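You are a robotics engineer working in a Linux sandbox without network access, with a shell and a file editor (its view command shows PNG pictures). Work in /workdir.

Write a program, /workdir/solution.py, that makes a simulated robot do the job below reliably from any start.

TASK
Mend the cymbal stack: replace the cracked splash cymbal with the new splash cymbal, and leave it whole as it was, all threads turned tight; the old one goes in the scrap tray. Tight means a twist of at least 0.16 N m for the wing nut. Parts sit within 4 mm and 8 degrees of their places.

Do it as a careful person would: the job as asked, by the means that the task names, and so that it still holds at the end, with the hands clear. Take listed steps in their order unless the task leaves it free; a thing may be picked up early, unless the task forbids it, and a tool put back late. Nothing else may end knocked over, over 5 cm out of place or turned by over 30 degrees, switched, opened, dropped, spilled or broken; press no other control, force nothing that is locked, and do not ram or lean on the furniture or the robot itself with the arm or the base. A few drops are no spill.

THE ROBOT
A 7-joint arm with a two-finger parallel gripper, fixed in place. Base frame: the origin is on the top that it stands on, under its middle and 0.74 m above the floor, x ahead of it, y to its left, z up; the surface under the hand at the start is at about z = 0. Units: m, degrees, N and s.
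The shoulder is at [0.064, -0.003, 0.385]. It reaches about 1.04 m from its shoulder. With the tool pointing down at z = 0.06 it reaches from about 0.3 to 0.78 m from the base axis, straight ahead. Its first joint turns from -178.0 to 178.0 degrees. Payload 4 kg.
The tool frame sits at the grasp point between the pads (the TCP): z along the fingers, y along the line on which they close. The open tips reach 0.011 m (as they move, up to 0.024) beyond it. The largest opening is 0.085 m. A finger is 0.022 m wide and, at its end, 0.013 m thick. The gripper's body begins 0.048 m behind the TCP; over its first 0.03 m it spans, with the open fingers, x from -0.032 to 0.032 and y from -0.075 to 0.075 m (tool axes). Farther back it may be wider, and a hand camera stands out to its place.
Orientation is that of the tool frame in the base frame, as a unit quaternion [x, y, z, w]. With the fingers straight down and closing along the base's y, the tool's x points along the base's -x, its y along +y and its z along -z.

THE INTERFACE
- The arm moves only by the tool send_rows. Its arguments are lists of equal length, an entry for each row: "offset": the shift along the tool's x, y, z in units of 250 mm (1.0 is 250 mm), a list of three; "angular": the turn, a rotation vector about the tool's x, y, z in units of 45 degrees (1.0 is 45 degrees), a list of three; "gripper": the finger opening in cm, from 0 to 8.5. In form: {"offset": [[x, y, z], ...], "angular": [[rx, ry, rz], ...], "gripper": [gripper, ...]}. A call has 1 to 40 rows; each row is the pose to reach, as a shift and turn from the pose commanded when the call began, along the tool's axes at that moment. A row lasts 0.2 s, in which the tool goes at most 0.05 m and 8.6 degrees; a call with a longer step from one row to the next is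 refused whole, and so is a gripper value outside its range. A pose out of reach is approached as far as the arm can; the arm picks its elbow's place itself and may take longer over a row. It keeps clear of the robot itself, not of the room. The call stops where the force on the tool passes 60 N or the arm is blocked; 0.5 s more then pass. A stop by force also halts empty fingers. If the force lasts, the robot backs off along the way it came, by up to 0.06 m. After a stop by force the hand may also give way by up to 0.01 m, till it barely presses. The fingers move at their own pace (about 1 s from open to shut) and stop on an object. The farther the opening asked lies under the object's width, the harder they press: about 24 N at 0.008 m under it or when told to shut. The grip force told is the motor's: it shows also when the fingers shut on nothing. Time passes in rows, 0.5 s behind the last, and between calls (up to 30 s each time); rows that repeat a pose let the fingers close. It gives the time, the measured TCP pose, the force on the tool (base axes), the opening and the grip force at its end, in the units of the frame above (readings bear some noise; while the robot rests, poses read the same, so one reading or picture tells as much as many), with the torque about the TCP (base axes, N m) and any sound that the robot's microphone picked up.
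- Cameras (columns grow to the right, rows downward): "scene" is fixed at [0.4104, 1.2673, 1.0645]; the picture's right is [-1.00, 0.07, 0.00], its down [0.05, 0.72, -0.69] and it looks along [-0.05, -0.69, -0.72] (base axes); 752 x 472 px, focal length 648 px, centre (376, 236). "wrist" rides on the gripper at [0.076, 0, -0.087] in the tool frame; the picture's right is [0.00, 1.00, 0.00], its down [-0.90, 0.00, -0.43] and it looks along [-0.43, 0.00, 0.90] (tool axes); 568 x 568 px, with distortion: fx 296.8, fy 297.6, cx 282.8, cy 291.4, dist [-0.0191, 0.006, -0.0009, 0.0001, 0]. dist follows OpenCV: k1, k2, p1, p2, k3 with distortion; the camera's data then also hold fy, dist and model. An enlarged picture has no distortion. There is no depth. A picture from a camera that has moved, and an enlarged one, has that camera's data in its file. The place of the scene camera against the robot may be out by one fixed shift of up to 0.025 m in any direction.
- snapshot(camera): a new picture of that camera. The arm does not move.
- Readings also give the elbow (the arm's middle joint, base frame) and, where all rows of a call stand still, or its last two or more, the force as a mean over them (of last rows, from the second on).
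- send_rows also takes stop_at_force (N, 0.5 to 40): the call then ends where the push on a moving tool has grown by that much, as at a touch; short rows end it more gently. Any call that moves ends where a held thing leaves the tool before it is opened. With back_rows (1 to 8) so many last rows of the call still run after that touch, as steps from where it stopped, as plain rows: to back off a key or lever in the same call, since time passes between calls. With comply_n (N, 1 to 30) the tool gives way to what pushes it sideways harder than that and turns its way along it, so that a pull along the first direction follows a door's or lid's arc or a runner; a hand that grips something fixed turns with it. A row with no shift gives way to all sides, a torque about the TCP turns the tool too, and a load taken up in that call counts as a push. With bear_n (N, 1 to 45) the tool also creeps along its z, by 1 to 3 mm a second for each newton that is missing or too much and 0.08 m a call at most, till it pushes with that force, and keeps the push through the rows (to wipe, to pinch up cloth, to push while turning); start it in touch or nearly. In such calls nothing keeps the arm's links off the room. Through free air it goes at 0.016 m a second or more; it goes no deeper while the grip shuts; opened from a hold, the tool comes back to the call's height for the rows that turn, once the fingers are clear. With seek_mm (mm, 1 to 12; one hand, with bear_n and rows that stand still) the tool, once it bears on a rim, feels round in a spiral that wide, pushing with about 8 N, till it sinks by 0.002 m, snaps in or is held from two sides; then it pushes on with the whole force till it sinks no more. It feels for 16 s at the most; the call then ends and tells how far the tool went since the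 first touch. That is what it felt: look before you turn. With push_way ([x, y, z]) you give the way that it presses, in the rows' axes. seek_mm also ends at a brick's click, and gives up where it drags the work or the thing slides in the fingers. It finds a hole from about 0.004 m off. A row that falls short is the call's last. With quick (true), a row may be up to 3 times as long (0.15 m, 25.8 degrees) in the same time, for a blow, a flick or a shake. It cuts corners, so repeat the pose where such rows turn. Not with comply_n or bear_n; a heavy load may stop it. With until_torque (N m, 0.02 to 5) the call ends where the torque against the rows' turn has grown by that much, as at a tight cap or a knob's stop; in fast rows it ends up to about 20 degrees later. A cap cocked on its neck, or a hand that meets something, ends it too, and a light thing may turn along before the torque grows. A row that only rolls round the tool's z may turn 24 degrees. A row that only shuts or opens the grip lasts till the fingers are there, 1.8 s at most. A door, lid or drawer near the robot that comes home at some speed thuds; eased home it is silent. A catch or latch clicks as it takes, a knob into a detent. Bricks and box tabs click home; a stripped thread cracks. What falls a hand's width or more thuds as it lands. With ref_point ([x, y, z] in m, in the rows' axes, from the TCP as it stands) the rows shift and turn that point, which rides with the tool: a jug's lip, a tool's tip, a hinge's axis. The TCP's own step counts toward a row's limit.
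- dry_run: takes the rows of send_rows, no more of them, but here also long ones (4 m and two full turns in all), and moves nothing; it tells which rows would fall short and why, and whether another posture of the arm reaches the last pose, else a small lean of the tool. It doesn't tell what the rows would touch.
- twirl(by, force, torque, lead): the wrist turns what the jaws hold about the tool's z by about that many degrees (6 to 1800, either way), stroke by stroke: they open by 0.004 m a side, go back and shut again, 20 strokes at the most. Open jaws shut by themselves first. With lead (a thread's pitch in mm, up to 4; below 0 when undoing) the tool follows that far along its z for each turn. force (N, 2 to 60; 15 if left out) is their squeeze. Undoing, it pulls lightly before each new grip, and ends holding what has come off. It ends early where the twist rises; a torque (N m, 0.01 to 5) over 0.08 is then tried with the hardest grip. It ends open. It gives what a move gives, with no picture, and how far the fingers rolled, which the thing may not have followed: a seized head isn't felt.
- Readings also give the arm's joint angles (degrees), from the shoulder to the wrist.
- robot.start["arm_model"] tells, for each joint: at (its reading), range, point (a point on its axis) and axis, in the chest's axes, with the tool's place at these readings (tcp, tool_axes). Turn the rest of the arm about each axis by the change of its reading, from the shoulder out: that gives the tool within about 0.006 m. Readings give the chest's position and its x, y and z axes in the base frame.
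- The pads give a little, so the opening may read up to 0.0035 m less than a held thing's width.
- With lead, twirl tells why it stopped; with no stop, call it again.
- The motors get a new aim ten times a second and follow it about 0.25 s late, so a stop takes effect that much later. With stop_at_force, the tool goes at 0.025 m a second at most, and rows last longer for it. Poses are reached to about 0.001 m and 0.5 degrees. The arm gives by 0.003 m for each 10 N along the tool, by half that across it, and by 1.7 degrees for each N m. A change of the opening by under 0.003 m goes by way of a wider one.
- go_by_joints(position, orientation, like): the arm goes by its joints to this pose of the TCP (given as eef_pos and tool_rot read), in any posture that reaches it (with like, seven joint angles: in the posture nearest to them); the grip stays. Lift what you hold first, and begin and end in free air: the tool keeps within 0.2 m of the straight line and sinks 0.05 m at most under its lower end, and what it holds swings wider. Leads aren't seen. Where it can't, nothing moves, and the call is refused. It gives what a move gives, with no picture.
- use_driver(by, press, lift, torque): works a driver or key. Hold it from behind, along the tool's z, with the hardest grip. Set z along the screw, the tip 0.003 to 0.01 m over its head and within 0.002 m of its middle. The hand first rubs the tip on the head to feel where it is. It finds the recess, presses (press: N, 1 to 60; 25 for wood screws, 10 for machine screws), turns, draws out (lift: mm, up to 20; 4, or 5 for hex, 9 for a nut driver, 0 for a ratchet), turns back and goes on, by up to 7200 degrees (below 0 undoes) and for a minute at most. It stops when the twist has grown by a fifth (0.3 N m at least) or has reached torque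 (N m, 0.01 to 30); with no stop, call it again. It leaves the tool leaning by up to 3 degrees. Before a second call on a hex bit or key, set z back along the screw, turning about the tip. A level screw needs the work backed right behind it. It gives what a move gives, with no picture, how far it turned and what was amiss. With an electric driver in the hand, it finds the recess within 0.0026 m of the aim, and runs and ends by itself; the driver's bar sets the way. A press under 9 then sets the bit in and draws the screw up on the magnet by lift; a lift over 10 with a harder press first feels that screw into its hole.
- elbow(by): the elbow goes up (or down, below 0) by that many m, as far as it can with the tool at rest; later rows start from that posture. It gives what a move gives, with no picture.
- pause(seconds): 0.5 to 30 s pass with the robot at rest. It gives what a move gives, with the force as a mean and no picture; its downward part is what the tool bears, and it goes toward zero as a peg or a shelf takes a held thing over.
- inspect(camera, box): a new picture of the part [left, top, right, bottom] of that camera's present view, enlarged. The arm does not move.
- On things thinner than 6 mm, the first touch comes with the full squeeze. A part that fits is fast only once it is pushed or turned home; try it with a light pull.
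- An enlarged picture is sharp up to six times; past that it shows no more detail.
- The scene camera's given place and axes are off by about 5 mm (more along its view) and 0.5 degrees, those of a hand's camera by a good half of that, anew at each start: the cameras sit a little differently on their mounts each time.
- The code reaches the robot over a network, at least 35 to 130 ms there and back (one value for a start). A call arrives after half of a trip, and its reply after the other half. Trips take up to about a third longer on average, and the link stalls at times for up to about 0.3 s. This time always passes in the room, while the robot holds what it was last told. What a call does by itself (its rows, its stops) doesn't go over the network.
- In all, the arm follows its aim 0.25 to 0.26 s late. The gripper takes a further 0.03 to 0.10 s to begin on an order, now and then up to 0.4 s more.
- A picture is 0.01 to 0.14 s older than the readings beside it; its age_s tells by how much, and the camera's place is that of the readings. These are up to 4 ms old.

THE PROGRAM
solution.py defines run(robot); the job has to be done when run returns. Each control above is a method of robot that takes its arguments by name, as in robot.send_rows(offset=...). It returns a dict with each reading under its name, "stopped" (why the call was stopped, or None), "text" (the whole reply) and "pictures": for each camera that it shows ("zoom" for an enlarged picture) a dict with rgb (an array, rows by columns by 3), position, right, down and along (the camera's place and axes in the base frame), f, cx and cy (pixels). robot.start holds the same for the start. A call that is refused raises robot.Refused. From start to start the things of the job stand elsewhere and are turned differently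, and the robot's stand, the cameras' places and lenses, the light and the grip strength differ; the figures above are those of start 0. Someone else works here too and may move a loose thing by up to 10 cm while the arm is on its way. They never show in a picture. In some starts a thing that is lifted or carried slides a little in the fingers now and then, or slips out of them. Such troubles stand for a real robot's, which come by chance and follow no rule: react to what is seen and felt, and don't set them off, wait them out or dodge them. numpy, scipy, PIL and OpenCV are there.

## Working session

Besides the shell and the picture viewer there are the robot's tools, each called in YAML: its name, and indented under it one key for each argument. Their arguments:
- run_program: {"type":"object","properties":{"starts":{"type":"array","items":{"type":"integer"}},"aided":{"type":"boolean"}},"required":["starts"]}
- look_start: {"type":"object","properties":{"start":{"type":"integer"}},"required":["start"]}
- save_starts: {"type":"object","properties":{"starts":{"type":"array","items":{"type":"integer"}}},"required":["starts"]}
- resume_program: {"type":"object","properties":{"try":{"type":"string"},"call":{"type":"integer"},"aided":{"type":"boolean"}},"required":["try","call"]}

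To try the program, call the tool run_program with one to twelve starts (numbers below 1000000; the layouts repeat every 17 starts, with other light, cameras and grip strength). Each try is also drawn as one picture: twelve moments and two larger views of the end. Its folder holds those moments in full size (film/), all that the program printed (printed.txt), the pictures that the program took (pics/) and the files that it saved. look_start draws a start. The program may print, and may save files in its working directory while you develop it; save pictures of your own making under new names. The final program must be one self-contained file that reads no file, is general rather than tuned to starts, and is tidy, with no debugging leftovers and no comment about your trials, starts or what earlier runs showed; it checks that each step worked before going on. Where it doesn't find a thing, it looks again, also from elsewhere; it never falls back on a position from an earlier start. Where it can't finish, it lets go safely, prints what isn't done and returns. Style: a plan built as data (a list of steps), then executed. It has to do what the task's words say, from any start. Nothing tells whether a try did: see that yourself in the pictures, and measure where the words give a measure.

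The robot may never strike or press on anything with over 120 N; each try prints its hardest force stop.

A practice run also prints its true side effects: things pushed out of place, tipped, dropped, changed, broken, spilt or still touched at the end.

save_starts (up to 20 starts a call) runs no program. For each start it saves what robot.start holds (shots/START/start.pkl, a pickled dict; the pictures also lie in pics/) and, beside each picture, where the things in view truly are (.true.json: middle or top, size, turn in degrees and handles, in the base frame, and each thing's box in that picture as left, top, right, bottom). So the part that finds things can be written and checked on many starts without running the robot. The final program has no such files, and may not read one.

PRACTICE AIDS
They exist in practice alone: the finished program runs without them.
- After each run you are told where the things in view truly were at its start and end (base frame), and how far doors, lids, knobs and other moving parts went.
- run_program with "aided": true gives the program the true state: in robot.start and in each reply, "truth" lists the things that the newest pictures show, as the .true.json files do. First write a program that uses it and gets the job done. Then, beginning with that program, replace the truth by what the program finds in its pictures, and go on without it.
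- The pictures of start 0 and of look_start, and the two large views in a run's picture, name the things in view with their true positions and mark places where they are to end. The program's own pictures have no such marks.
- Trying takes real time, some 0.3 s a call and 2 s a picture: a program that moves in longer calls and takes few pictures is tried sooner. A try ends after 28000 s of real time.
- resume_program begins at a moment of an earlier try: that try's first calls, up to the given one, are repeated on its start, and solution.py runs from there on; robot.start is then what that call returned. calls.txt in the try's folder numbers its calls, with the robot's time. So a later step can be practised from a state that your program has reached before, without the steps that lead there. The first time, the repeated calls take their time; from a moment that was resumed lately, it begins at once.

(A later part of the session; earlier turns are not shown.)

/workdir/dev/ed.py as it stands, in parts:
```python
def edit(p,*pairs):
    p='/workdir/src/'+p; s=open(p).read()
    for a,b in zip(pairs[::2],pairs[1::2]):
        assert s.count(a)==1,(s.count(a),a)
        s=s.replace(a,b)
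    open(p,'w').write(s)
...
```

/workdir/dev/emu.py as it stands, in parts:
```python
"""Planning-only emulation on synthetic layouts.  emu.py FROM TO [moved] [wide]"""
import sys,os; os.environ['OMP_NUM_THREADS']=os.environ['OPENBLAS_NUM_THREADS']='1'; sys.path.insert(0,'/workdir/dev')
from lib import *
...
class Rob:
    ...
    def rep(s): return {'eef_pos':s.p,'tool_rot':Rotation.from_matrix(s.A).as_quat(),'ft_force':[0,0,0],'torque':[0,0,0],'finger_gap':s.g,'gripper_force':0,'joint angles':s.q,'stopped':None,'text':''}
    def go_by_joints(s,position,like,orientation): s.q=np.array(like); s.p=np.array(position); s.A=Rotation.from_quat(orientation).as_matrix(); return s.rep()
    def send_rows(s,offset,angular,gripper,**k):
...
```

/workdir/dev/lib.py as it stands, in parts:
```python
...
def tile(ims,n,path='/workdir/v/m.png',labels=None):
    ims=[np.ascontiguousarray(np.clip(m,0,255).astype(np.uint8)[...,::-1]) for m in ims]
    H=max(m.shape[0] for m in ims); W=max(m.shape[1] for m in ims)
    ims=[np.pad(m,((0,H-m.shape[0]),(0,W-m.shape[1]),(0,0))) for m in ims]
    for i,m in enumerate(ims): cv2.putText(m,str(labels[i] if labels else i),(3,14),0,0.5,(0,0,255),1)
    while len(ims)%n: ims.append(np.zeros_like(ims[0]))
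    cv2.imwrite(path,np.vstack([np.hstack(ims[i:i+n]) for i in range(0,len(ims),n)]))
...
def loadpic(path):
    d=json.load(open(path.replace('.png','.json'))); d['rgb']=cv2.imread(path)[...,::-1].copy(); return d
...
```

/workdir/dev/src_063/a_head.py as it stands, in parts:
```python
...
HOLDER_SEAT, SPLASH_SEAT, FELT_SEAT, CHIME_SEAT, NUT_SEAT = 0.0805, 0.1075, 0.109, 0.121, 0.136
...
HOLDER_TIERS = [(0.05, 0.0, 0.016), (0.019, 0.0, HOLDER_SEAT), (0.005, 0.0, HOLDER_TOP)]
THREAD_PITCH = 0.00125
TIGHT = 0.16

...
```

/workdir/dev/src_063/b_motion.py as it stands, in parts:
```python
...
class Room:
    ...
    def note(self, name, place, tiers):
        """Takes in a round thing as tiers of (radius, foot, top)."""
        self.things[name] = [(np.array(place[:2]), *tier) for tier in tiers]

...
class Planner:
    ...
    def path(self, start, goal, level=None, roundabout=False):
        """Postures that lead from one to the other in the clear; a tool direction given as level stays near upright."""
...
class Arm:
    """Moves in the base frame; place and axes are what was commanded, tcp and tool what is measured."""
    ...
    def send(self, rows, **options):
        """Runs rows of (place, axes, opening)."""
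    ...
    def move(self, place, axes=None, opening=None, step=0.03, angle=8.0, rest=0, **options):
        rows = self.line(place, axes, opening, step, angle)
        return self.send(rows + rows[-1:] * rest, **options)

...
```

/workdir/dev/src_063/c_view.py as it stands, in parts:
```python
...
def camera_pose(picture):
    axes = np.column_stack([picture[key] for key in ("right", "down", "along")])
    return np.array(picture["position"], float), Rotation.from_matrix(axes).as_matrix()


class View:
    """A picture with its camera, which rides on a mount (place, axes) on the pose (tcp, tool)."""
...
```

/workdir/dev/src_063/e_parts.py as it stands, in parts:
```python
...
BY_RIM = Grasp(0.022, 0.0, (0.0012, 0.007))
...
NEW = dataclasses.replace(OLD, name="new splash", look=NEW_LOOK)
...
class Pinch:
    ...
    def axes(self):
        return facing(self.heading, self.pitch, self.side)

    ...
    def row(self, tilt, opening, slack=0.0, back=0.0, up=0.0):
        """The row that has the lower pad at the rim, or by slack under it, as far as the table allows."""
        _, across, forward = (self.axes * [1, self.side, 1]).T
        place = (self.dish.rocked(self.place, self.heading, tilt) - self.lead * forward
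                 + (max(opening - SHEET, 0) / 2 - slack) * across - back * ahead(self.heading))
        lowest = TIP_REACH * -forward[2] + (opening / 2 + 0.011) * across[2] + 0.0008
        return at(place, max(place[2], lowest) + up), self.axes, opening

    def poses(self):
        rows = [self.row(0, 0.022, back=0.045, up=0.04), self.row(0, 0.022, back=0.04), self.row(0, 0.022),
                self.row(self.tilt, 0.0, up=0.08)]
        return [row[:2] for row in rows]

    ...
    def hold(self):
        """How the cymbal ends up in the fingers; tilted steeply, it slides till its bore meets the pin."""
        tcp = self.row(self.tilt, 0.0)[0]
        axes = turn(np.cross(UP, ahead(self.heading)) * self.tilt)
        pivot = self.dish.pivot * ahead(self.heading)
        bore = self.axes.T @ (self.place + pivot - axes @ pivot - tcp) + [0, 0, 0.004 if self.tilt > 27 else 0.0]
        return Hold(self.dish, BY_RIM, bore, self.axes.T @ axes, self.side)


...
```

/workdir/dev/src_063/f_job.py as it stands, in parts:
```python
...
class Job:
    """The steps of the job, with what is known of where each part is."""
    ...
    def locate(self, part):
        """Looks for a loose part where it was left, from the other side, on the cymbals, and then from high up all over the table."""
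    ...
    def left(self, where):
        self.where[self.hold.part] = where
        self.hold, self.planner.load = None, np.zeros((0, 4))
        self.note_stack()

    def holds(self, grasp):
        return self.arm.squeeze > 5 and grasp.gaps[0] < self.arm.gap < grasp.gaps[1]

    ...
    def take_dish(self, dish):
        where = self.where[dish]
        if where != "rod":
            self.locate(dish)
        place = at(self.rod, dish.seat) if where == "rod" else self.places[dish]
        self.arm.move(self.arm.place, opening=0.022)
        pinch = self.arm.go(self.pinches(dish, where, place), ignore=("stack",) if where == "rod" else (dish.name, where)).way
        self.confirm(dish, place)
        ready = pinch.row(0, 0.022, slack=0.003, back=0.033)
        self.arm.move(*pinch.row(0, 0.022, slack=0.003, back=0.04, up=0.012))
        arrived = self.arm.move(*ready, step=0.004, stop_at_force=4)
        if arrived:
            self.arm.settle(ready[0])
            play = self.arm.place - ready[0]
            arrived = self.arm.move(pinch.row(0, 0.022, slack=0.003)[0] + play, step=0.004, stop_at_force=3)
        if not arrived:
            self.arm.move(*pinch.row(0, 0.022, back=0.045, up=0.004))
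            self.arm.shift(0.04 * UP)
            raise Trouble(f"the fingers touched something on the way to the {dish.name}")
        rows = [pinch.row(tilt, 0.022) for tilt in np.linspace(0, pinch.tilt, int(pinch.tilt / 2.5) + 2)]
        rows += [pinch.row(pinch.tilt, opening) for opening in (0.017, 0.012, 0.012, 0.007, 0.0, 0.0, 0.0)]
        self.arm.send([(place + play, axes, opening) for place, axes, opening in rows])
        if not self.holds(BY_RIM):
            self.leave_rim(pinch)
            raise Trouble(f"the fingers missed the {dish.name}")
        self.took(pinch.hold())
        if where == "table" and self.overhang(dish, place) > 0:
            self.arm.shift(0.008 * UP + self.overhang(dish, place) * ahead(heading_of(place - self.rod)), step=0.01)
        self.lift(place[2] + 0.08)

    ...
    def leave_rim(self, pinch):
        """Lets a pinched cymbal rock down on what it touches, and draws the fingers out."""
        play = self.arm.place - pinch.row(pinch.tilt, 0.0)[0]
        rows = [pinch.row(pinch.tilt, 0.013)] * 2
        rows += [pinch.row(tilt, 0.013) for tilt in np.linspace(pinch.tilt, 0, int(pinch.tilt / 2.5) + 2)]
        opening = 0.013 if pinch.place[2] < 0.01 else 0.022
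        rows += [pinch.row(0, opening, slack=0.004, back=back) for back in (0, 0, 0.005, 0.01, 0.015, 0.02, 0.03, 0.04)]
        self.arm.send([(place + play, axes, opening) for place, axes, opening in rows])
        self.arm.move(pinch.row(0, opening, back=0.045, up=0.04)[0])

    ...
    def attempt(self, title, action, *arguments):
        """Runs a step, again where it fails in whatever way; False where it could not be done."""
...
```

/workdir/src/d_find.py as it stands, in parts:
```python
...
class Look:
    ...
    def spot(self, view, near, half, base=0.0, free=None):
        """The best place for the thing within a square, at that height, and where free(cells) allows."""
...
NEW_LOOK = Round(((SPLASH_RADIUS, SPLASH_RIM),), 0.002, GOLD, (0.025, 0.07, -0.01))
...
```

View /workdir/runs/064_start140/film.png

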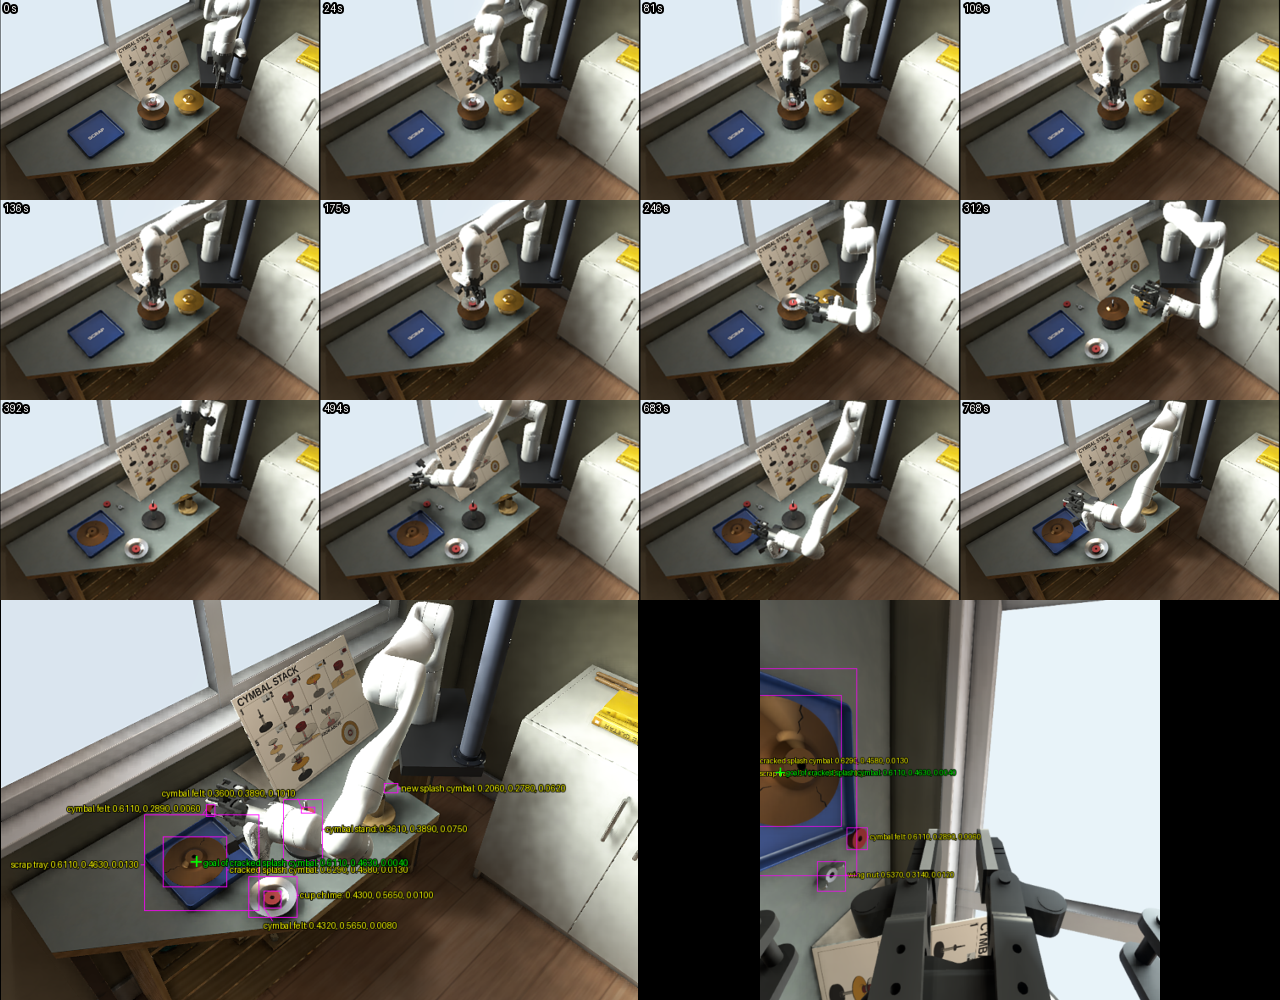

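```bash
cd /workdir; ls runs/064_start140 runs/064_start140/pics | tr '\n' ' '; grep -n "" runs/064_start140/calls.txt | sed -n 150,215p | cut -c1-260
```

```text
runs/064_start140: calls.txt film film.png pics printed.txt solution.py  runs/064_start140/pics: 000_scene.json 000_scene.png 000_wrist.json 000_wrist.png 001_scene.json 001_scene.png 005_wrist.json 005_wrist.png 008_wrist.json 008_wrist.png 011_zoom.json 011_zoom.png 014_zoom.json 014_zoom.png 016_zoom.json 016_zoom.png 018_zoom.json 018_zoom.png 021_wrist.json 021_wrist.png 022_zoom.json 022_zoom.png 140_zoom.json 140_zoom.png 157_zoom.json 157_zoom.png 180_zoom.json 180_zoom.png 189_wrist.json 189_wrist.png 194_wrist.json 194_wrist.png 197_zoom.json 197_zoom.png 202_zoom.json 202_zoom.png 213_zoom.json 213_zoom.png 214_zoom.json 214_zoom.png 216_zoom.json 216_zoom.png 217_zoom.json 217_zoom.png 220_zoom.json 220_zoom.png 221_zoom.json 221_zoom.png 223_zoom.json 223_zoom.png 224_zoom.json 224_zoom.png 229_zoom.json 229_zoom.png 230_zoom.json 230_zoom.png 236_zoom.json 236_zoom.png 237_zoom.json 237_zoom.png 239_zoom.json 239_zoom.png 240_zoom.json 240_zoom.png 245_zoom.json 245_zoom.png 246_zoom.json 246_zoom.png 253_zoom.json 253_zoom.png 254_zoom.json 254_zoom.png 259_zoom.json 259_zoom.png 260_zoom.json 260_zoom.png 266_zoom.json 266_zoom.png 267_zoom.json 267_zoom.png 270_zoom.json 270_zoom.png 273_zoom.json 273_zoom.png 274_zoom.json 274_zoom.png 276_zoom.json 276_zoom.png 277_zoom.json 277_zoom.png 282_zoom.json 282_zoom.png 285_zoom.json 285_zoom.png 286_zoom.json 286_zoom.png 291_zoom.json 291_zoom.png 294_zoom.json 294_zoom.png 295_zoom.json 295_zoom.png 299_zoom.json 299_zoom.png 313_zoom.json 313_zoom.png 314_zoom.json 314_zoom.png 316_zoom.json 316_zoom.png 317_zoom.json 317_zoom.png 322_zoom.json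 322_zoom.png 325_zoom.json 325_zoom.png 326_zoom.json 326_zoom.png 334_zoom.json 334_zoom.png 349_zoom.json 349_zoom.png 350_zoom.json 350_zoom.png 360_zoom.json 360_zoom.png 361_zoom.json 361_zoom.png 365_zoom.json 365_zoom.png 377_zoom.json 377_zoom.png 378_zoom.json 378_zoom.png 381_zoom.json 381_zoom.png 393_zoom.json 393_zoom.png 394_zoom.json 394_zoom.png 398_zoom.json 398_zoom.png 402_zoom.json 402_zoom.png 403_zoom.json 403_zoom.png 408_zoom.json 408_zoom.png 150:150 315.0 s send_rows
151:151 316.4 s send_rows
152:152 317.2 s send_rows
153:153 319.6 s send_rows
154:154 322.4 s send_rows
155:155 324.7 s send_rows
156:156 333.3 s go_by_joints
157:157 333.4 s snapshot
158:158 336.8 s send_rows
159:159 337.9 s send_rows
160:160 340.0 s send_rows
161:161 345.3 s send_rows
162:162 345.4 s snapshot
163:163 348.2 s go_by_joints
164:164 350.7 s go_by_joints
165:165 350.8 s inspect
166:166 351.9 s send_rows
167:167 357.4 s go_by_joints
168:168 360.7 s go_by_joints
169:169 360.8 s inspect
170:170 361.8 s send_rows
171:171 363.2 s send_rows
172:172 364.1 s send_rows
173:173 366.5 s send_rows
174:174 371.3 s send_rows
175:175 376.9 s send_rows
176:176 377.9 s send_rows
177:177 381.2 s go_by_joints
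178:178 384.3 s go_by_joints
179:179 384.4 s inspect
180:180 384.6 s inspect
181:181 390.3 s go_by_joints
182:182 390.4 s inspect
183:183 390.7 s inspect
184:184 392.4 s go_by_joints
185:185 392.5 s inspect
186:186 392.7 s inspect
187:187 394.7 s go_by_joints
188:188 394.8 s inspect
189:189 395.0 s inspect
190:190 397.6 s go_by_joints
191:191 400.1 s go_by_joints
192:192 402.6 s go_by_joints
193:193 404.8 s go_by_joints
194:194 404.9 s inspect
195:195 405.1 s inspect
196:196 407.9 s go_by_joints
197:197 410.4 s go_by_joints
198:198 412.8 s go_by_joints
199:199 415.3 s go_by_joints
200:200 415.4 s inspect
201:201 415.6 s inspect
202:202 418.4 s go_by_joints
203:203 418.6 s inspect
204:204 418.8 s inspect
205:205 421.9 s go_by_joints
206:206 424.7 s go_by_joints
207:207 427.9 s go_by_joints
208:208 430.9 s go_by_joints
209:209 431.0 s inspect
210:210 431.2 s inspect
211:211 434.3 s go_by_joints
212:212 436.7 s go_by_joints
213:213 439.2 s go_by_joints
214:214 441.8 s go_by_joints
215:215 444.5 s go_by_joints
```

```bash
cd /workdir && cat > dev/rp.py <<'EOF'
import sys; sys.path.insert(0,'/workdir/dev')
from lib import *
f='/workdir/runs/'+sys.argv[1]; size=int(sys.argv[3]) if len(sys.argv)>3 else 400
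ims=[];idx=sys.argv[2].split(',')
for i in idx:
    p=glob.glob(f+'/pics/%03d_*.png'%int(i))[-1]; im=cv2.imread(p)[...,::-1]; d=json.load(open(p.replace('.png','.json')))
    print(i,np.array(d['position'])*1e3,np.array(d['along']),d['f'])
    ims.append(cv2.resize(im,(size,int(size*im.shape[0]/im.shape[1])),interpolation=cv2.INTER_AREA))
tile(ims,min(len(ims),max(1,1600//size)),labels=idx)
EOF
python3 dev/rp.py 064_start140 197,202,213,214,216,217,220,221; ls runs/064_start140/film; cat runs/064_start140/pics/202_zoom.json | head -c 1500; cat dev/mk.py; cat dev/emu.py | head -60
```

```text
197 [193.4 344.  422.7] [-0.08 -0.43 -0.9 ] 452.2
202 [ 97.  492.2 144.5] [ 0.32 -0.89 -0.32] 599.8
213 [194.8 343.9 423.5] [-0.1  -0.42 -0.9 ] 453.4
214 [194.8 343.9 423.3] [-0.1  -0.42 -0.9 ] 866.7
216 [145.6 313.5 422.8] [ 0.42 -0.1  -0.9 ] 452.2
217 [145.6 313.5 422.9] [ 0.42 -0.1  -0.9 ] 826.7
220 [136.2 315.8 502.5] [ 0.42 -0.1  -0.9 ] 559.5
221 [136.2 315.7 502.5] [ 0.42 -0.1  -0.9 ] 1032.6
00_0s.png
01_24s.png
02_81s.png
03_106s.png
04_136s.png
05_175s.png
06_246s.png
07_312s.png
08_392s.png
09_494s.png
10_683s.png
11_768s.png
{"position": [0.097, 0.4922, 0.1445], "right": [0.2562, -0.2457, 0.9349], "down": [-0.9131, -0.3788, 0.1506], "along": [0.3171, -0.8923, -0.3215], "f": 599.8, "cx": 260.0, "cy": 334.3, "age_s": 0.03}# mk.py RUN STEP-substring TESTFILE : builds a resumable test program
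import sys,pickle,zlib,base64,glob
S=pickle.load(open('/workdir/runs/'+sys.argv[1]+'/states.pkl','rb'))
k=[k for k in S if sys.argv[2] in k][0]
src=''.join(open(f).read() for f in sorted(glob.glob('/workdir/src/[a-y]_*.py')))+open('/workdir/dev/probe.py').read()
src+='\nSTATE=%r\n'%base64.b64encode(zlib.compress(pickle.dumps((S[k],S['grids'],S['start'])),9))+open('/workdir/dev/'+sys.argv[3]).read()+'\n'+'\n'.join(sys.argv[4:])+'\n'
open('/workdir/solution.py','w').write(src); compile(src,'s','exec'); print(k,'call',S[k]['n'],len(src))
"""Planning-only emulation on synthetic layouts.  emu.py FROM TO [moved] [wide]"""
import sys,os; os.environ['OMP_NUM_THREADS']=os.environ['OPENBLAS_NUM_THREADS']='1'; sys.path.insert(0,'/workdir/dev')
from lib import *
cv2.setNumThreads(1)
START=pickle.load(open('/workdir/shots/0/start.pkl','rb'))
TABLE=np.array([(-0.16,-0.168),(0.315,-0.168),(0.315,0.06),(0.7,0.06),(0.7,0.353),(-0.75,0.353),(-0.75,0.29)])
def layout(seed,wide=False):
    r=np.random.default_rng(seed); U=r.uniform
    base,yaw=((r.choice([0.53,0.53,0.48]),r.choice([0.02,-0.03])),r.choice([135,-135,-135,135,180]))
    if wide: base,yaw=[((-0.47,0.12),90),((-0.47,0.12),45),((-0.47,0.07),90),((-0.52,0.12),90),((-0.47,0.12),0),((-0.47,0.07),-45),((0.53,0.02),90),((0.53,0.02),-90),((0.58,0.02),180),((0.43,-0.03),135),((0.48,-0.08),-135),((0.0,-0.5),90)][seed%12]
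    while True:
        new=(U(0.185,0.24),U(-0.065,0.058)); chart=(U(0.22,0.31),U(0.218,0.262),U(-3,7)); tray=(U(-0.273,-0.23),U(0.09,0.15),U(-10,10))
        if new[1]+0.095<chart[1]-0.0965: return dict(base=base,yaw=yaw,new=new,chart=chart,tray=tray,r=r)
class Rob:
    class Refused(Exception): pass
    def __init__(s): s.start=START; s.ch=Chain(START); s.q=np.array(START['joint angles'],float); s.p=np.array(START['eef_pos']); s.A=Rotation.from_quat(START['tool_rot']).as_matrix(); s.g=0.085
    def rep(s): return {'eef_pos':s.p,'tool_rot':Rotation.from_matrix(s.A).as_quat(),'ft_force':[0,0,0],'torque':[0,0,0],'finger_gap':s.g,'gripper_force':0,'joint angles':s.q,'stopped':None,'text':''}
    def go_by_joints(s,position,like,orientation): s.q=np.array(like); s.p=np.array(position); s.A=Rotation.from_quat(orientation).as_matrix(); return s.rep()
    def send_rows(s,offset,angular,gripper,**k):
        p,A=s.p,s.A
        for o,a in list(zip(offset,angular))[::-3][::-1]:
            s.p=p+A@np.array(o)*0.25; s.A=A@turn(np.array(a)*45); s.q=s.ch.follow(s.q[None],s.p[None],s.A[None],3)[0][0]
        s.g=gripper[-1]/100; return s.rep()
class Dry(Job):
    def holds(s,g): return s.hold is not None or s.trying
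    trying=True; moved=0
    def back_off(s): pass
    def confirm(s,part,place): return place
    def sight_stack(s,v): pass
    def sight_hold(s): return True
    def locate(s,part):
        p=at(s.places[part],HOLDER_SEAT if s.where[part]=='holder' else 0.0)
        if s.moved and s.where[part]=='table' and part not in s.was and s.L['r'].random()<s.moved:
            s.was.add(part)
            for _ in range(200):
                q=p+s.L['r'].uniform(0.04,0.1)*ahead(s.L['r'].uniform(0,360))
                if min(s.room.lookup(s.room.table_margin,q[None])[0],s.room.distance(at(q,0.01)[None],(part.name,))[0],s.room.distance(at(q,0.1)[None],(part.name,))[0])>part.radius+0.008: p=q; s.log.append('moved'+str(np.round(s.loc(q)*100).astype(int).tolist()).replace(' ','')); break
        s.real=p+np.r_[s.L['r'].normal(0,0.001,2),0]
        return Job.locate(s,part)
    def make_out(s,part,view,near,perched): return Sighting(s.real,1.0*(np.abs(s.real-near)[:2].max()<0.125),s.L['r'].uniform(0,180)*(part is NUT))
    def sink(s,height,step,force=3.0):
        s.arm.shift((max(height,0.008 if s.hold.part is CHIME else 0.0)-s.bore()[2])*UP); return height>0
    def thread(s): pass
    def seat(s): s.sink(s.hold.part.seat,0.01)
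    def unscrew(s):
        s.arm.go(s.nut_stations((s.L['yaw']+90,s.L['yaw']-90),range(0,101,20)),ignore=('stack',)); s.arm.move(at(s.rod,0.17))
        s.took(Hold(NUT,BY_HUB,np.array([0.0,0.0,BY_HUB.over]),s.arm.tool.T)); s.lift(0.19)
    def scrap(s): s.lay(s.arm.go(s.tray_stations((s.hold.side,)),ignore=('tray',)),'tray')
def build(L):
    R=turn(UP*L['yaw']); rod=R@at(-np.array(L['base']),0); W=lambda uv,z=0.0: rod+R@at(uv,z); r=L['r']
    job=Dry(Rob()); job.L=L; job.was=set(); job.log=[]; job.eye.look=lambda *a: None
    job.rod=rod+np.r_[r.normal(0,0.002,2),0]; job.note_stack(); views=[]
    for h in (heading_of(rod),heading_of(rod)+180):
        job.look_down(job.rod,0.53,headings=[h]); v=job.eye.view(START['pictures']['wrist']); v.hide_drum(job.rod,SPLASH_RADIUS+0.006,0.085,0.115); views.append(v)
    cells=grid(job.rod,0.75,Room.CELL); table,floor,chart=np.zeros((3,*cells.shape[:2]),bool)
    def mask(pts,cam=None):
        pts=np.array(pts)
        if cam is not None: pts=cam+(pts-cam)*(cam[2]/(cam[2]-pts[:,2:]))
        c=np.round((pts[:,:2]-cells[0,0])/Room.CELL*16).astype(np.int32)
        return cv2.fillPoly(np.zeros(table.shape,'u1'),[c if cam is None else cv2.convexHull(c)],1,8,4)>0
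```

View /workdir/v/m.png

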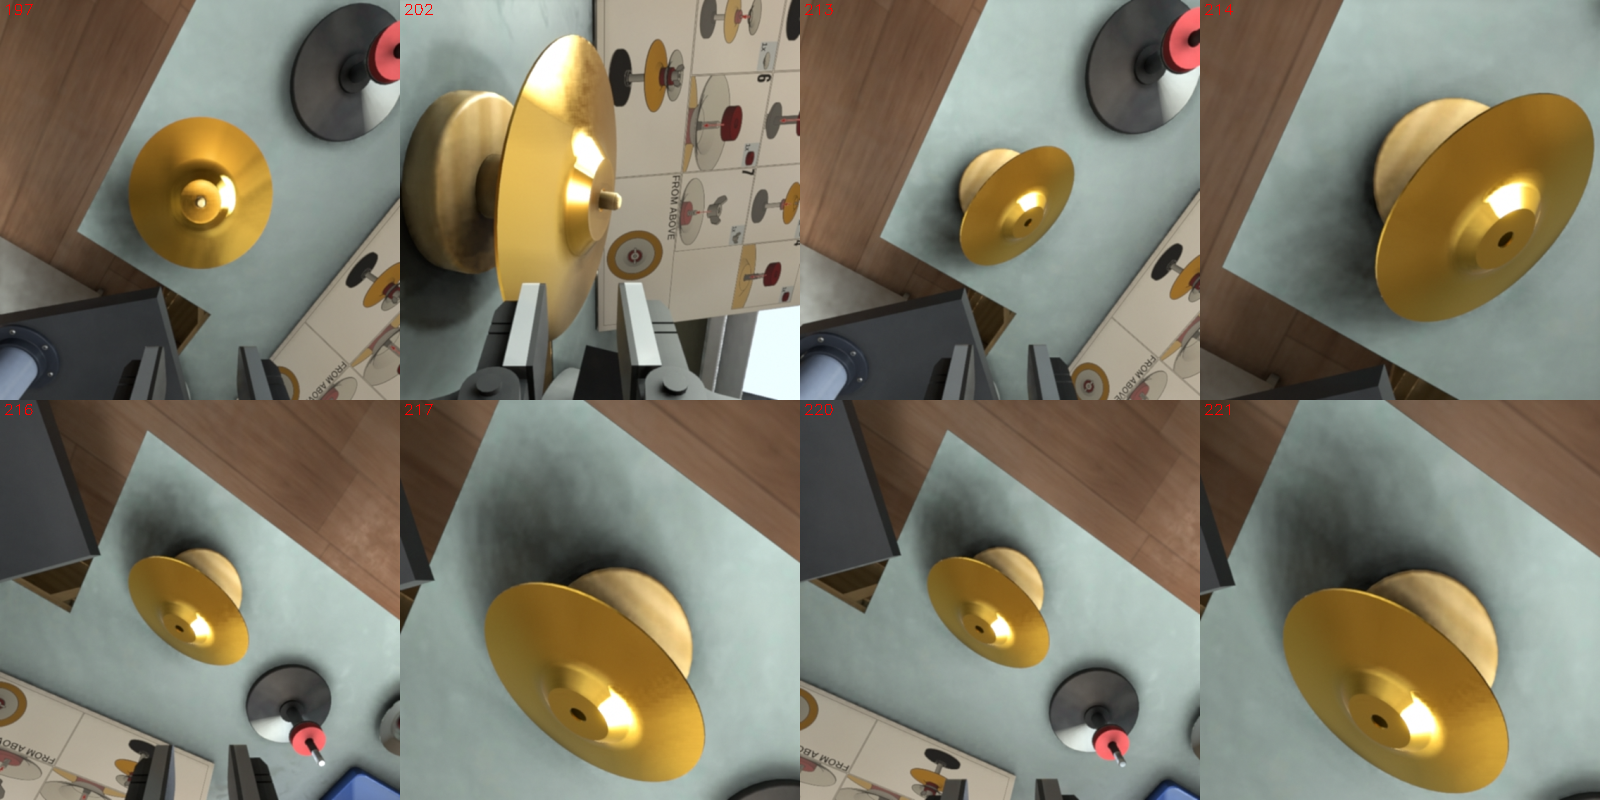

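```bash
cd /workdir && cat > dev/t60.py <<'EOF'
import sys; sys.path.insert(0,'/workdir/dev')
from lib import *
import collections
D=collections.defaultdict(list)
for f in sorted(glob.glob('/workdir/runs/0[4-6]*_start*')):
    if not os.path.exists(f+'/meta.json'): continue
    try: M=json.load(open(f+'/meta.json'))
    except Exception: continue
    c=[m for m in M if m['who'].endswith('take_dish>confirm>look')]
    if len(c)<3: continue
    p=[round(math.degrees(math.asin(-Rotation.from_quat(m['rot']).as_matrix()[2,2]))) for m in c]
    s=int(f.split('start')[1]); D[s%17].append((f.split('/')[-1][:3]+':'+str(s),p[2]))
for k in sorted(D): print(k,D[k])
EOF
python3 dev/t60.py; cat dev/x10.py; cat dev/x9.py | head -30; cat dev/tr.sh
```

```text
0 [('046:85', 21), ('060:102', 9), ('062:119', 9), ('063:136', 9)]
1 [('046:86', 3), ('060:103', 3), ('062:120', 3)]
2 [('055:87', 15), ('060:104', 15), ('062:121', 15)]
3 [('055:88', 9), ('060:105', 9), ('062:122', 9)]
4 [('055:89', 21), ('060:106', 21), ('062:123', 21)]
5 [('055:90', 3), ('060:107', 3), ('063:124', 3)]
6 [('055:91', 3), ('063:125', 3)]
7 [('046:75', 3), ('055:92', 3), ('060:109', 3), ('063:126', 3)]
8 [('046:76', 3), ('055:93', 3), ('060:110', 3), ('063:127', 3)]
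9 [('046:77', 3), ('049:77', 40), ('050:77', 16), ('051:77', 16), ('055:94', 21), ('063:128', 21)]
10 [('046:78', 3), ('055:95', 3), ('060:112', 3), ('062:129', 3)]
11 [('046:79', 3), ('055:96', 3), ('062:113', -3), ('063:130', 3)]
12 [('046:80', 9), ('055:97', 9), ('062:114', 9), ('063:131', 9)]
13 [('046:81', 9), ('055:98', 21), ('062:115', 9), ('063:132', 9)]
14 [('046:82', 9), ('060:99', 9), ('062:116', 9), ('063:133', 9)]
15 [('046:83', 9), ('060:100', 9), ('062:117', 9), ('063:134', 9)]
16 [('046:84', 3), ('060:101', 3), ('062:118', 3), ('063:135', 3)]
def test(job, spy):
    arm = job.arm; R = turn(UP * YAW); W = lambda u, v: at(job.rod, 0) + R @ [u, v, 0]
    loc = lambda p: np.round(((at(p, 0) - at(job.rod, 0)) @ R)[:2] * 1e3).astype(int).tolist()
    key = 'nut' if PART is NUT else 'felt'
    def get(self):
        if self.hold is None:
            self.take_knob(PART)
            print('  took lean %.0f' % np.degrees(np.arccos(-arm.tool[2, 2])), self.hold.grasp.opened, 'gap %.1f' % (arm.gap * 1e3), self.hold.makeshift)
        if self.hold.makeshift:
            self.park(); print('  parked', loc(self.places[PART])); raise Trouble('anew')
    for u, v in SPOTS:
        if job.hold is not None: job.attempt('park', Job.park)
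        home = job.places[PART]
        _st = Knob.stations
        Knob.stations = lambda self, s, leans: _st(self, s, (45,))
        ok = job.attempt('lean', lambda s: s.hold or s.take_knob(PART)); Knob.stations = _st
        if not ok: return
        _fs = Job.free_spots; Job.free_spots = lambda s, p: [(W(u, v), 0.0)]; job.hold.makeshift = False
        ok = job.attempt('place', Job.park); Job.free_spots = _fs
        if not ok: continue
        print('placed', u, v)
        job.note(PART, W(u, v - 0.07))
        if not job.attempt('get', get): return
def test(job, spy):
    job.grip_nut(range(0, 101, 20)); job.arm.grip(0.062); job.arm.shift(0.06 * UP)
    ch = job.planner.chain
    def step(f):
        q = job.arm.joints[None]; p0, A0 = job.arm.place, job.arm.axes; f()
        sw = Rotation.from_matrix(job.arm.axes @ A0.T).as_rotvec(degrees=True)
        for k in np.linspace(0, 1, 5)[1:]: q = ch.follow(q, (p0 + k * (job.arm.place - p0))[None], (turn(k * sw) @ A0)[None])[0]
        print(np.round(job.arm.joints).astype(int).tolist(), 'model', np.round(q[0]).astype(int).tolist())
    step(lambda: None)
    for to in (90, 180, 90, 0, 90, 180, 90): step(lambda: job.roll(to, 22.5, 0.0))
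    step(lambda: job.arm.shift(0.08 * UP)); step(lambda: job.arm.shift(np.array([0.1, 0, 0]))); step(lambda: job.arm.move(job.arm.place, turn([0, -25, 0]) @ job.arm.axes))
    step(lambda: job.arm.move(job.arm.place, turn([0, 0, 40]) @ job.arm.axes))
#!/bin/bash
# tr.sh run from to [exclude-regex]
awk -v a=$2 -v b=$3 '{ if ($1 ~ /^[0-9]+$/) n=$1; if (n>=a && n<=b) print }' /workdir/runs/$1/trace.txt | grep -vE "${4:-zzzz}" | sed -E 's/>shift>move|>move|>go>go/ /; s/stopped in row ([0-9]+): the (force|torque).*/STOP\1/; s/ PIC([0-9]+) .*/ PIC\1/; s/, /,/g; s/  +/ /g' | cut -c1-${W:-170}
```

```bash
cd /workdir && python3 - <<'EOF'
import sys; sys.path.insert(0,'dev')
from ed import *
edit('f_job.py','''        rows = [pinch.row(tilt, 0.022) for tilt in np.linspace(0, pinch.tilt, int(pinch.tilt / 2.5) + 2)]
        rows += [pinch.row(pinch.tilt, opening) for opening in (0.017, 0.012, 0.012, 0.007, 0.0, 0.0, 0.0)]
        self.arm.send([(place + play, axes, opening) for place, axes, opening in rows])
        if not self.holds(BY_RIM):
''','''        loose = min(pinch.tilt, PIN_HOLDS_TO) if where == "holder" else pinch.tilt
        rows = pinch.rock(0, loose, 0.022) + [pinch.row(loose, opening) for opening in (0.017, 0.012, 0.012, 0.007, 0.0, 0.0, 0.0)]
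        rows += pinch.rock(loose, pinch.tilt, 0.0)
        self.arm.send([(place + play, axes, opening) for place, axes, opening in rows])
        if not self.holds(BY_RIM):
''','''        rows = [pinch.row(pinch.tilt, 0.013)] * 2
        rows += [pinch.row(tilt, 0.013) for tilt in np.linspace(pinch.tilt, 0, int(pinch.tilt / 2.5) + 2)]
''','''        rows = [pinch.row(pinch.tilt, 0.013)] * 2 + pinch.rock(pinch.tilt, 0, 0.013)
''')
edit('e_parts.py','''    def poses(self):
        rows = [self.row(0, 0.022, back''','''    def rock(self, start, end, opening):
        """Rows that rock the cymbal from one tilt to another."""
        return [self.row(tilt, opening) for tilt in np.linspace(start, end, int(abs(end - start) / 2.5) + 2)]

    def poses(self):
        rows = [self.row(0, 0.022, back''','''        """How the cymbal ends up in the fingers; tilted steeply, it slides till its bore meets the pin."""''','''        """How the cymbal ends up in the fingers."""''',''' - tcp) + [0, 0, 0.004 if self.tilt > 27 else 0.0]''',''' - tcp)''')
edit('a_head.py','''THREAD_PITCH = 0.00125
''','''PIN_HOLDS_TO = 19.0  # the tilt up to which a loose splash stays well on the holder's short pin
THREAD_PITCH = 0.00125
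''')
EOF
cat > dev/x11.py <<'EOF'
def test(job, spy):
    arm = job.arm
    _p = Job.pinches
    Job.pinches = lambda s, dish, where, *a, **k: [x for x in _p(s, dish, where, *a, **k) if where != 'holder' or x.way.pitch == PITCH]
    job.take_dish(NEW)
    def tell(what):
        o = spy.snapshot(camera='wrist'); T = {t['name']: t for t in o['truth']}; t = T['new splash cymbal']
        mid = job.hold.bore - 0.0065 * job.hold.axes[:, 2]
        print(what, 'true middle - believed (tool axes)', np.round((arm.tool.T @ (np.array(t['centre']) - arm.tcp) - mid) * 1e3, 1), 'tilt', t.get('tilt'), 'gap %.1f' % (arm.gap * 1e3), T.get('cymbal holder', {}).get('centre'))
    tell('lifted')
    if FULL:
        n = spy.n; job.attempt('stack', Job.stack); print('calls', spy.n - n)
EOF
python3 dev/mk.py 062_start123 "new splash on" x11.py "PITCH=21;FULL=1"
```

```text
put the new splash on the rod call 156 136739
```

resume_program:
  try: "062_start123"
  call: 156
  aided: true

```text
start 123: the program ran to its end; ended at 395 s after 28 calls; force stops 0; side effects: none; picture: runs/065_start123/film.png
truly, at the start (base frame, m): cymbal stand middle [0.361, 0.389, 0.075], turned -135.0 degrees; new splash cymbal middle [0.185, 0.302, 0.074], turned -139.0 degrees; cup chime middle [0.361, 0.389, 0.131], turned -135.0 degrees; cymbal felt middle [0.361, 0.389, 0.129], turned -135.0 degrees; wing nut middle [0.361, 0.389, 0.147], turned -135.0 degrees; cracked splash cymbal middle [0.361, 0.389, 0.101], turned -135.0 degrees; scrap tray top [0.631, 0.48, 0.004], turned -135.0 degrees; cymbal holder middle [0.185, 0.302, 0.046], turned -139.0 degrees; cymbal leaflet middle [0.373, 0.043, 0.133], turned -131.0 degrees
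truly, at the end (base frame, m): cymbal stand middle [0.361, 0.389, 0.075], turned -135.0 degrees; cymbal felt middle [0.361, 0.389, 0.101], turned -135.0 degrees; new splash cymbal middle [0.36, 0.389, 0.101], turned -115.0 degrees; cymbal felt middle [0.311, 0.239, 0.006], turned -91.0 degrees; cup chime middle [0.409, 0.564, 0.01], turned -121.0 degrees; cymbal felt middle [0.411, 0.564, 0.008], turned -121.0 degrees; wing nut middle [0.536, 0.314, 0.012], turned 155.0 degrees; cracked splash cymbal middle [0.648, 0.478, 0.013], turned -115.0 degrees; scrap tray top [0.631, 0.48, 0.004], turned -135.0 degrees; cymbal holder middle [0.185, 0.302, 0.046], turned -139.0 degrees; cymbal leaflet middle [0.373, 0.043, 0.133], turned -131.0 degrees; scrap tray middle [0.631, 0.48, 0.013], turned -135.0 degrees
lifted true middle - believed (tool axes) [-0.7  0.3 -0.5] tilt 31 gap 2.4 [0.185, 0.302, 0.046]
calls 13
```

```bash
cd /workdir && W=200 dev/tr.sh 065_start123 0 30 | head -30; cat > dev/x12.py <<'EOF'
def test(job, spy):
    arm = job.arm
    _p = Job.pinches; _l = Job.locate
    def tell(what):
        o = spy.snapshot(camera='wrist'); T = {t['name']: t for t in o['truth']}; t = T['new splash cymbal']
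        if job.hold is None: return print(what, t['centre'], t.get('tilt'), T.get('cymbal holder', {}).get('centre'))
        mid = job.hold.bore - 0.0065 * job.hold.axes[:, 2]
        print(what, 'true - believed', np.round((arm.tool.T @ (np.array(t['centre']) - arm.tcp) - mid) * 1e3, 1), 'tilt', t.get('tilt'), 'gap %.1f' % (arm.gap * 1e3), T.get('cymbal holder', {}).get('centre'))
    job.locate(NEW); home = job.places[NEW].copy()
    Job.confirm = lambda *a: None
    for pitch, err in CASES:
        got = []
        def pinches(s, dish, where, *a, **k):
            return [x for x in _p(s, dish, where, *a, **k) if where != 'holder' or x.way.pitch == pitch]
        Job.pinches = pinches
        Job.locate = lambda s, part: s.note(NEW, home + np.array(err) * 1e-3)
        _lift = Job.lift; Job.lift = lambda s, h: None
        _g = Arm.go
        def go(s, *a, **k): got.append(_g(s, *a, **k)); return got[-1]
        Arm.go = go
        ok = job.attempt('take', Job.take_dish, NEW); Arm.go = _g; Job.lift = _lift
        print('pitch', pitch, err, 'cost %.1f' % got[-1].cost, 'force', np.round(arm.force, 1)); tell('  gripped')
        pinch = got[-1].way; job.left('holder'); job.note(NEW, home)
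        play = arm.place - pinch.row(pinch.tilt, 0.0)[0]
        arm.send([(p + play, a, o) for p, a, o in pinch.rock(pinch.tilt, 17, 0.0)])
        low = dataclasses.replace(pinch); rows = [pinch.row(17, 0.016)] * 3 + pinch.rock(17, 0, 0.022) + [pinch.row(0, 0.022, slack=0.004, back=b) for b in (0, 0.01, 0.02, 0.03, 0.04)]
        arm.send([(p + play, a, o) for p, a, o in rows]); arm.move(pinch.row(0, 0.022, back=0.045, up=0.04)[0]); tell('  left')
EOF
python3 dev/mk.py 062_start123 "new splash on" x12.py "CASES=[(21,(0,0,0)),(21,(0,0,2)),(21,(0,0,-2)),(21,(0,2,0)),(21,(0,-2,0)),(21,(2,0,0)),(15,(0,0,0)),(15,(0,0,2)),(15,(0,-2,-1))]"
```

```text
1 346 [514.3,500.1,140.8] h-10 F[-0.0,-0.1,0.2] T-0.02 g30.3/0 
2 349 take_dish>locate>look_down [372.9,377.8,265.7] h-9 F[0.4,0.0,-0.2] T0.01 g30.3/0 q[62,33,-7,96,36,58,-10] dq1 
3 351 take_dish>locate>look_down [183.2,274.5,334.5] h-10 F[0.4,0.3,-0.3] T0.05 g30.3/0 q[62,4,-4,117,0,59,14] dq4 
 go cost 0.2 of 60 cpu 0.2
4 351 take_dish>locate>look_down>look [183.2,274.5,334.5] h-10 F[0.4,0.3,-0.3] T0.05 g30.3/0 PIC0
 spot r76 [186.5,302.3,80.5] 0.94 0.0
5 352 take_dish [183.0,274.5,334.5] h-10 F[0.1,0.2,0.0] T0.01 g22.5/0 
6 357 take_dish [163.3,339.0,244.1] h-17 F[-0.3,0.8,-0.5] T-0.02 g22.5/0 q[79,42,-13,90,22,85,-34] dq1 
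7 360 take_dish [104.5,380.7,113.2] h-44 F[-0.3,-0.8,0.1] T0.04 g22.5/0 q[96,81,-22,64,44,110,-83] dq2 
 go cost 6.2 of 102 cpu 0.7
8 360 take_dish>confirm>look [104.5,380.7,113.2] h-44 F[-0.3,-0.8,0.1] T0.04 g22.5/0 PIC1
9 361 take_dish [108.1,378.2,82.5] h-44 F[-0.3,-0.7,-0.2] T-0.02 g22.5/0 
10 362 take_dish [112.7,373.0,70.4] h-43 F[-0.3,-0.6,0.5] T-0.01 g22.5/0 
11 363 take_dish>settle [112.5,373.1,70.7] h-43 F[1.0,0.3,-0.2] T-0.01 g22.5/0 
12 366 take_dish [136.0,350.1,70.4] h-43 F[0.4,-0.7,0.0] T-0.01 g22.5/0 
13 370 take_dish [137.9,347.6,113.5] h-43 F[-0.1,0.5,-1.2] T-0.03 g2.4/23 
14 373 take_dish>lift [138.0,348.2,185.6] h-44 F[0.1,0.3,-1.1] T-0.04 g2.4/24 
15 373 tell [138.0,348.2,185.6] h-44 F[0.1,0.3,-1.1] T-0.04 g2.4/24 PIC2
16 375 attempt>stack [138.3,348.4,220.0] h-44 F[0.4,-0.5,-1.8] T0.02 g2.4/24 q[93,64,-20,80,41,108,-81] dq0 
17 377 attempt>stack [292.0,412.0,219.8] h159 F[0.0,0.6,-1.2] T-0.02 g2.4/24 q[92,75,-7,85,71,107,-73] dq5 
18 378 attempt>stack [292.4,412.2,184.2] h161 F[-0.8,-0.2,-1.0] T0.0 g2.4/24 q[91,80,-9,82,73,108,-75] dq2 
 go cost 3.4 of 102 cpu 1.2
19 378 attempt>stack>look [292.4,412.2,184.2] h161 F[-0.8,-0.2,-1.0] T0.0 g2.4/24 PIC3
 spot r19 [358.7,391.7,95.5] 0.68 0.0
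 spot r19 [358.7,391.7,95.5] 0.68 0.0
20 378 attempt>stack>thread>sh>sight_hold>look [292.4,412.2,184.2] h161 F[-0.8,-0.2,-1.0] T0.0 g2.4/24 PIC4
 sight new splash [-0.7,0.0,0.3]
21 380 attempt>stack>thread>settle [292.2,411.9,183.9] h162 F[-0.3,0.0,-1.8] T-0.01 g2.4/24 
22 382 attempt>stack>thread>sink [291.9,412.8,150.2] h161 F[0.1,0.4,-1.4] T-0.01 g2.4/23 
23 382 attempt>stack>thread>settle [293.0,412.7,149.3] h161 F[0.6,0.0,-2.0] T0.02 g2.4/24 
put the new splash on the rod call 156 137977
```

resume_program:
  try: "062_start123"
  call: 156
  aided: true

```text
start 123: the program ran to its end; ended at 542 s after 121 calls; force stops 0; side effects: none; picture: runs/066_start123/film.png
truly, at the start (base frame, m): cymbal stand middle [0.361, 0.389, 0.075], turned -135.0 degrees; new splash cymbal middle [0.185, 0.302, 0.074], turned -139.0 degrees; cup chime middle [0.361, 0.389, 0.131], turned -135.0 degrees; cymbal felt middle [0.361, 0.389, 0.129], turned -135.0 degrees; wing nut middle [0.361, 0.389, 0.147], turned -135.0 degrees; cracked splash cymbal middle [0.361, 0.389, 0.101], turned -135.0 degrees; scrap tray top [0.631, 0.48, 0.004], turned -135.0 degrees; cymbal holder middle [0.185, 0.302, 0.046], turned -139.0 degrees; cymbal leaflet middle [0.373, 0.043, 0.133], turned -131.0 degrees
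truly, at the end (base frame, m): cymbal stand middle [0.361, 0.389, 0.075], turned -135.0 degrees; cymbal felt middle [0.361, 0.389, 0.101], turned -135.0 degrees; new splash cymbal middle [0.184, 0.303, 0.074], turned -139.0 degrees; cymbal felt middle [0.311, 0.239, 0.006], turned -91.0 degrees; cup chime middle [0.409, 0.564, 0.01], turned -121.0 degrees; cymbal felt middle [0.411, 0.564, 0.008], turned -121.0 degrees; wing nut middle [0.536, 0.314, 0.012], turned 155.0 degrees; cracked splash cymbal middle [0.648, 0.478, 0.013], turned -115.0 degrees; scrap tray top [0.631, 0.48, 0.004], turned -135.0 degrees; cymbal holder middle [0.184, 0.304, 0.046], turned -139.0 degrees; cymbal leaflet middle [0.373, 0.043, 0.133], turned -131.0 degrees
pitch 21 (0, 0, 0) cost 6.2 force [-0.6 -0.3 -0.7]
  gripped true - believed [-0.9  0.2 -0.9] tilt 30 gap 2.6 [0.185, 0.303, 0.046]
  left [0.186, 0.302, 0.074] 0 [0.185, 0.303, 0.046]
pitch 21 (0, 0, 2) cost 5.9 force [-0.2 -0.3 -1.4]
  gripped true - believed [-0.6  0.1 -0.6] tilt 31 gap 2.2 [0.185, 0.303, 0.046]
  left [0.185, 0.302, 0.074] 0 [0.185, 0.303, 0.046]
pitch 21 (0, 0, -2) cost 5.9 force [ 0.3 -0.5  0. ]
  gripped true - believed [-1.2  0.1 -1.2] tilt 30 gap 2.5 [0.185, 0.303, 0.046]
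  left [0.184, 0.304, 0.074] 0 [0.185, 0.303, 0.046]
pitch 21 (0, 2, 0) cost 6.0 force [ 0.5 -0.1 -0.4]
  gripped true - believed [-3.   0.7  0.2] tilt 30 gap 2.1 [0.185, 0.303, 0.046]
  left [0.185, 0.303, 0.074] 0 [0.185, 0.303, 0.046]
pitch 21 (0, -2, 0) cost 5.8 force [ 0.3  0.  -1.5]
  gripped true - believed [ 0.9  0.5 -4.1] tilt 31 gap 2.4 [0.184, 0.304, 0.046]
  left [0.185, 0.303, 0.074] 0 [0.184, 0.304, 0.046]
pitch 21 (2, 0, 0) cost 5.8 force [ 0.8 -0.5 -0.8]
  gripped true - believed [-2.4 -0.  -4.1] tilt 30 gap 2.5 [0.184, 0.304, 0.046]
  left [0.185, 0.303, 0.074] 0 [0.184, 0.304, 0.046]
pitch 15 (0, 0, 0) cost 8.6 force [ 0.7 -0.2 -1.7]
  gripped true - believed [-0.7 -0.3 -2.2] tilt 24 gap 2.5 [0.184, 0.304, 0.046]
  left [0.184, 0.303, 0.074] 0 [0.184, 0.304, 0.046]
pitch 15 (0, 0, 2) cost 8.6 force [-0.4  0.1 -1.2]
  gripped true - believed [-1.1  0.6 -1.8] tilt 24 gap 2.3 [0.184, 0.304, 0.046]
  left [0.185, 0.303, 0.074] 0 [0.184, 0.304, 0.046]
pitch 15 (0, -2, -1) cost 8.1 force [ 0.5  0.6 -1.5]
  gripped true - believed [-0.  0. -5.] tilt 24 gap 2.5 [0.184, 0.304, 0.046]
  left [0.184, 0.303, 0.074] 0 [0.184, 0.304, 0.046]
```

```bash
cd /workdir && python3 dev/rp.py 064_start140 294,295,299,313,314,316,317,322,325,326,334,365 300 >/dev/null; cat > dev/t61.py <<'EOF'
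import sys; sys.path.insert(0,'/workdir/dev')
from lib import *
for p in sorted(glob.glob('/workdir/runs/064_start140/pics/[23]*_zoom.png'))[:44]:
    pic=loadpic(p); v=View(pic,camera_pose(pic))
    if v.axes[2,2]>-0.6: continue
    c=v.place+v.axes[:,2]*(v.place[2]-0.07)/-v.axes[2,2]
    s=NEW_LOOK.spot(v,c,0.2,HOLDER_SEAT); print(p[-12:-9],s.place*1e3,round(s.score,2),round(v.place[2],2))
EOF
python3 dev/t61.py | awk '$(NF-1)>0.3'
```

```text
213 [156.63 308.79  80.5 ] 0.39 0.42
214 [158.61 308.58  80.5 ] 0.38 0.42
216 [151.25 300.8   80.5 ] 0.45 0.42
217 [151.36 300.83  80.5 ] 0.42 0.42
220 [148.89 300.82  80.5 ] 0.44 0.5
221 [148.86 300.66  80.5 ] 0.42 0.5
229 [189.01 300.56  80.5 ] 0.34 0.5
236 [567.16 484.78  80.5 ] 0.39 0.5
245 [185.79 261.88  80.5 ] 0.31 0.5
266 [613.52 452.06  80.5 ] 0.33 0.5
273 [649.07 475.05  80.5 ] 0.52 0.41
274 [649.09 473.28  80.5 ] 0.52 0.41
276 [641.39 468.08  80.5 ] 0.54 0.39
277 [641.44 468.22  80.5 ] 0.55 0.39
285 [649.61 471.71  80.5 ] 0.54 0.41
286 [647.61 471.5   80.5 ] 0.55 0.41
294 [650.34 471.13  80.5 ] 0.54 0.41
295 [650.06 472.82  80.5 ] 0.54 0.41
313 [632.27 438.54  80.5 ] 0.52 0.41
314 [634.13 454.33  80.5 ] 0.51 0.41
316 [624.24 452.28  80.5 ] 0.54 0.39
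317 [624.25 452.11  80.5 ] 0.55 0.39
325 [624.37 452.28  80.5 ] 0.53 0.42
326 [626.28 452.1   80.5 ] 0.53 0.42
349 [625.64 452.32  80.5 ] 0.54 0.42
```

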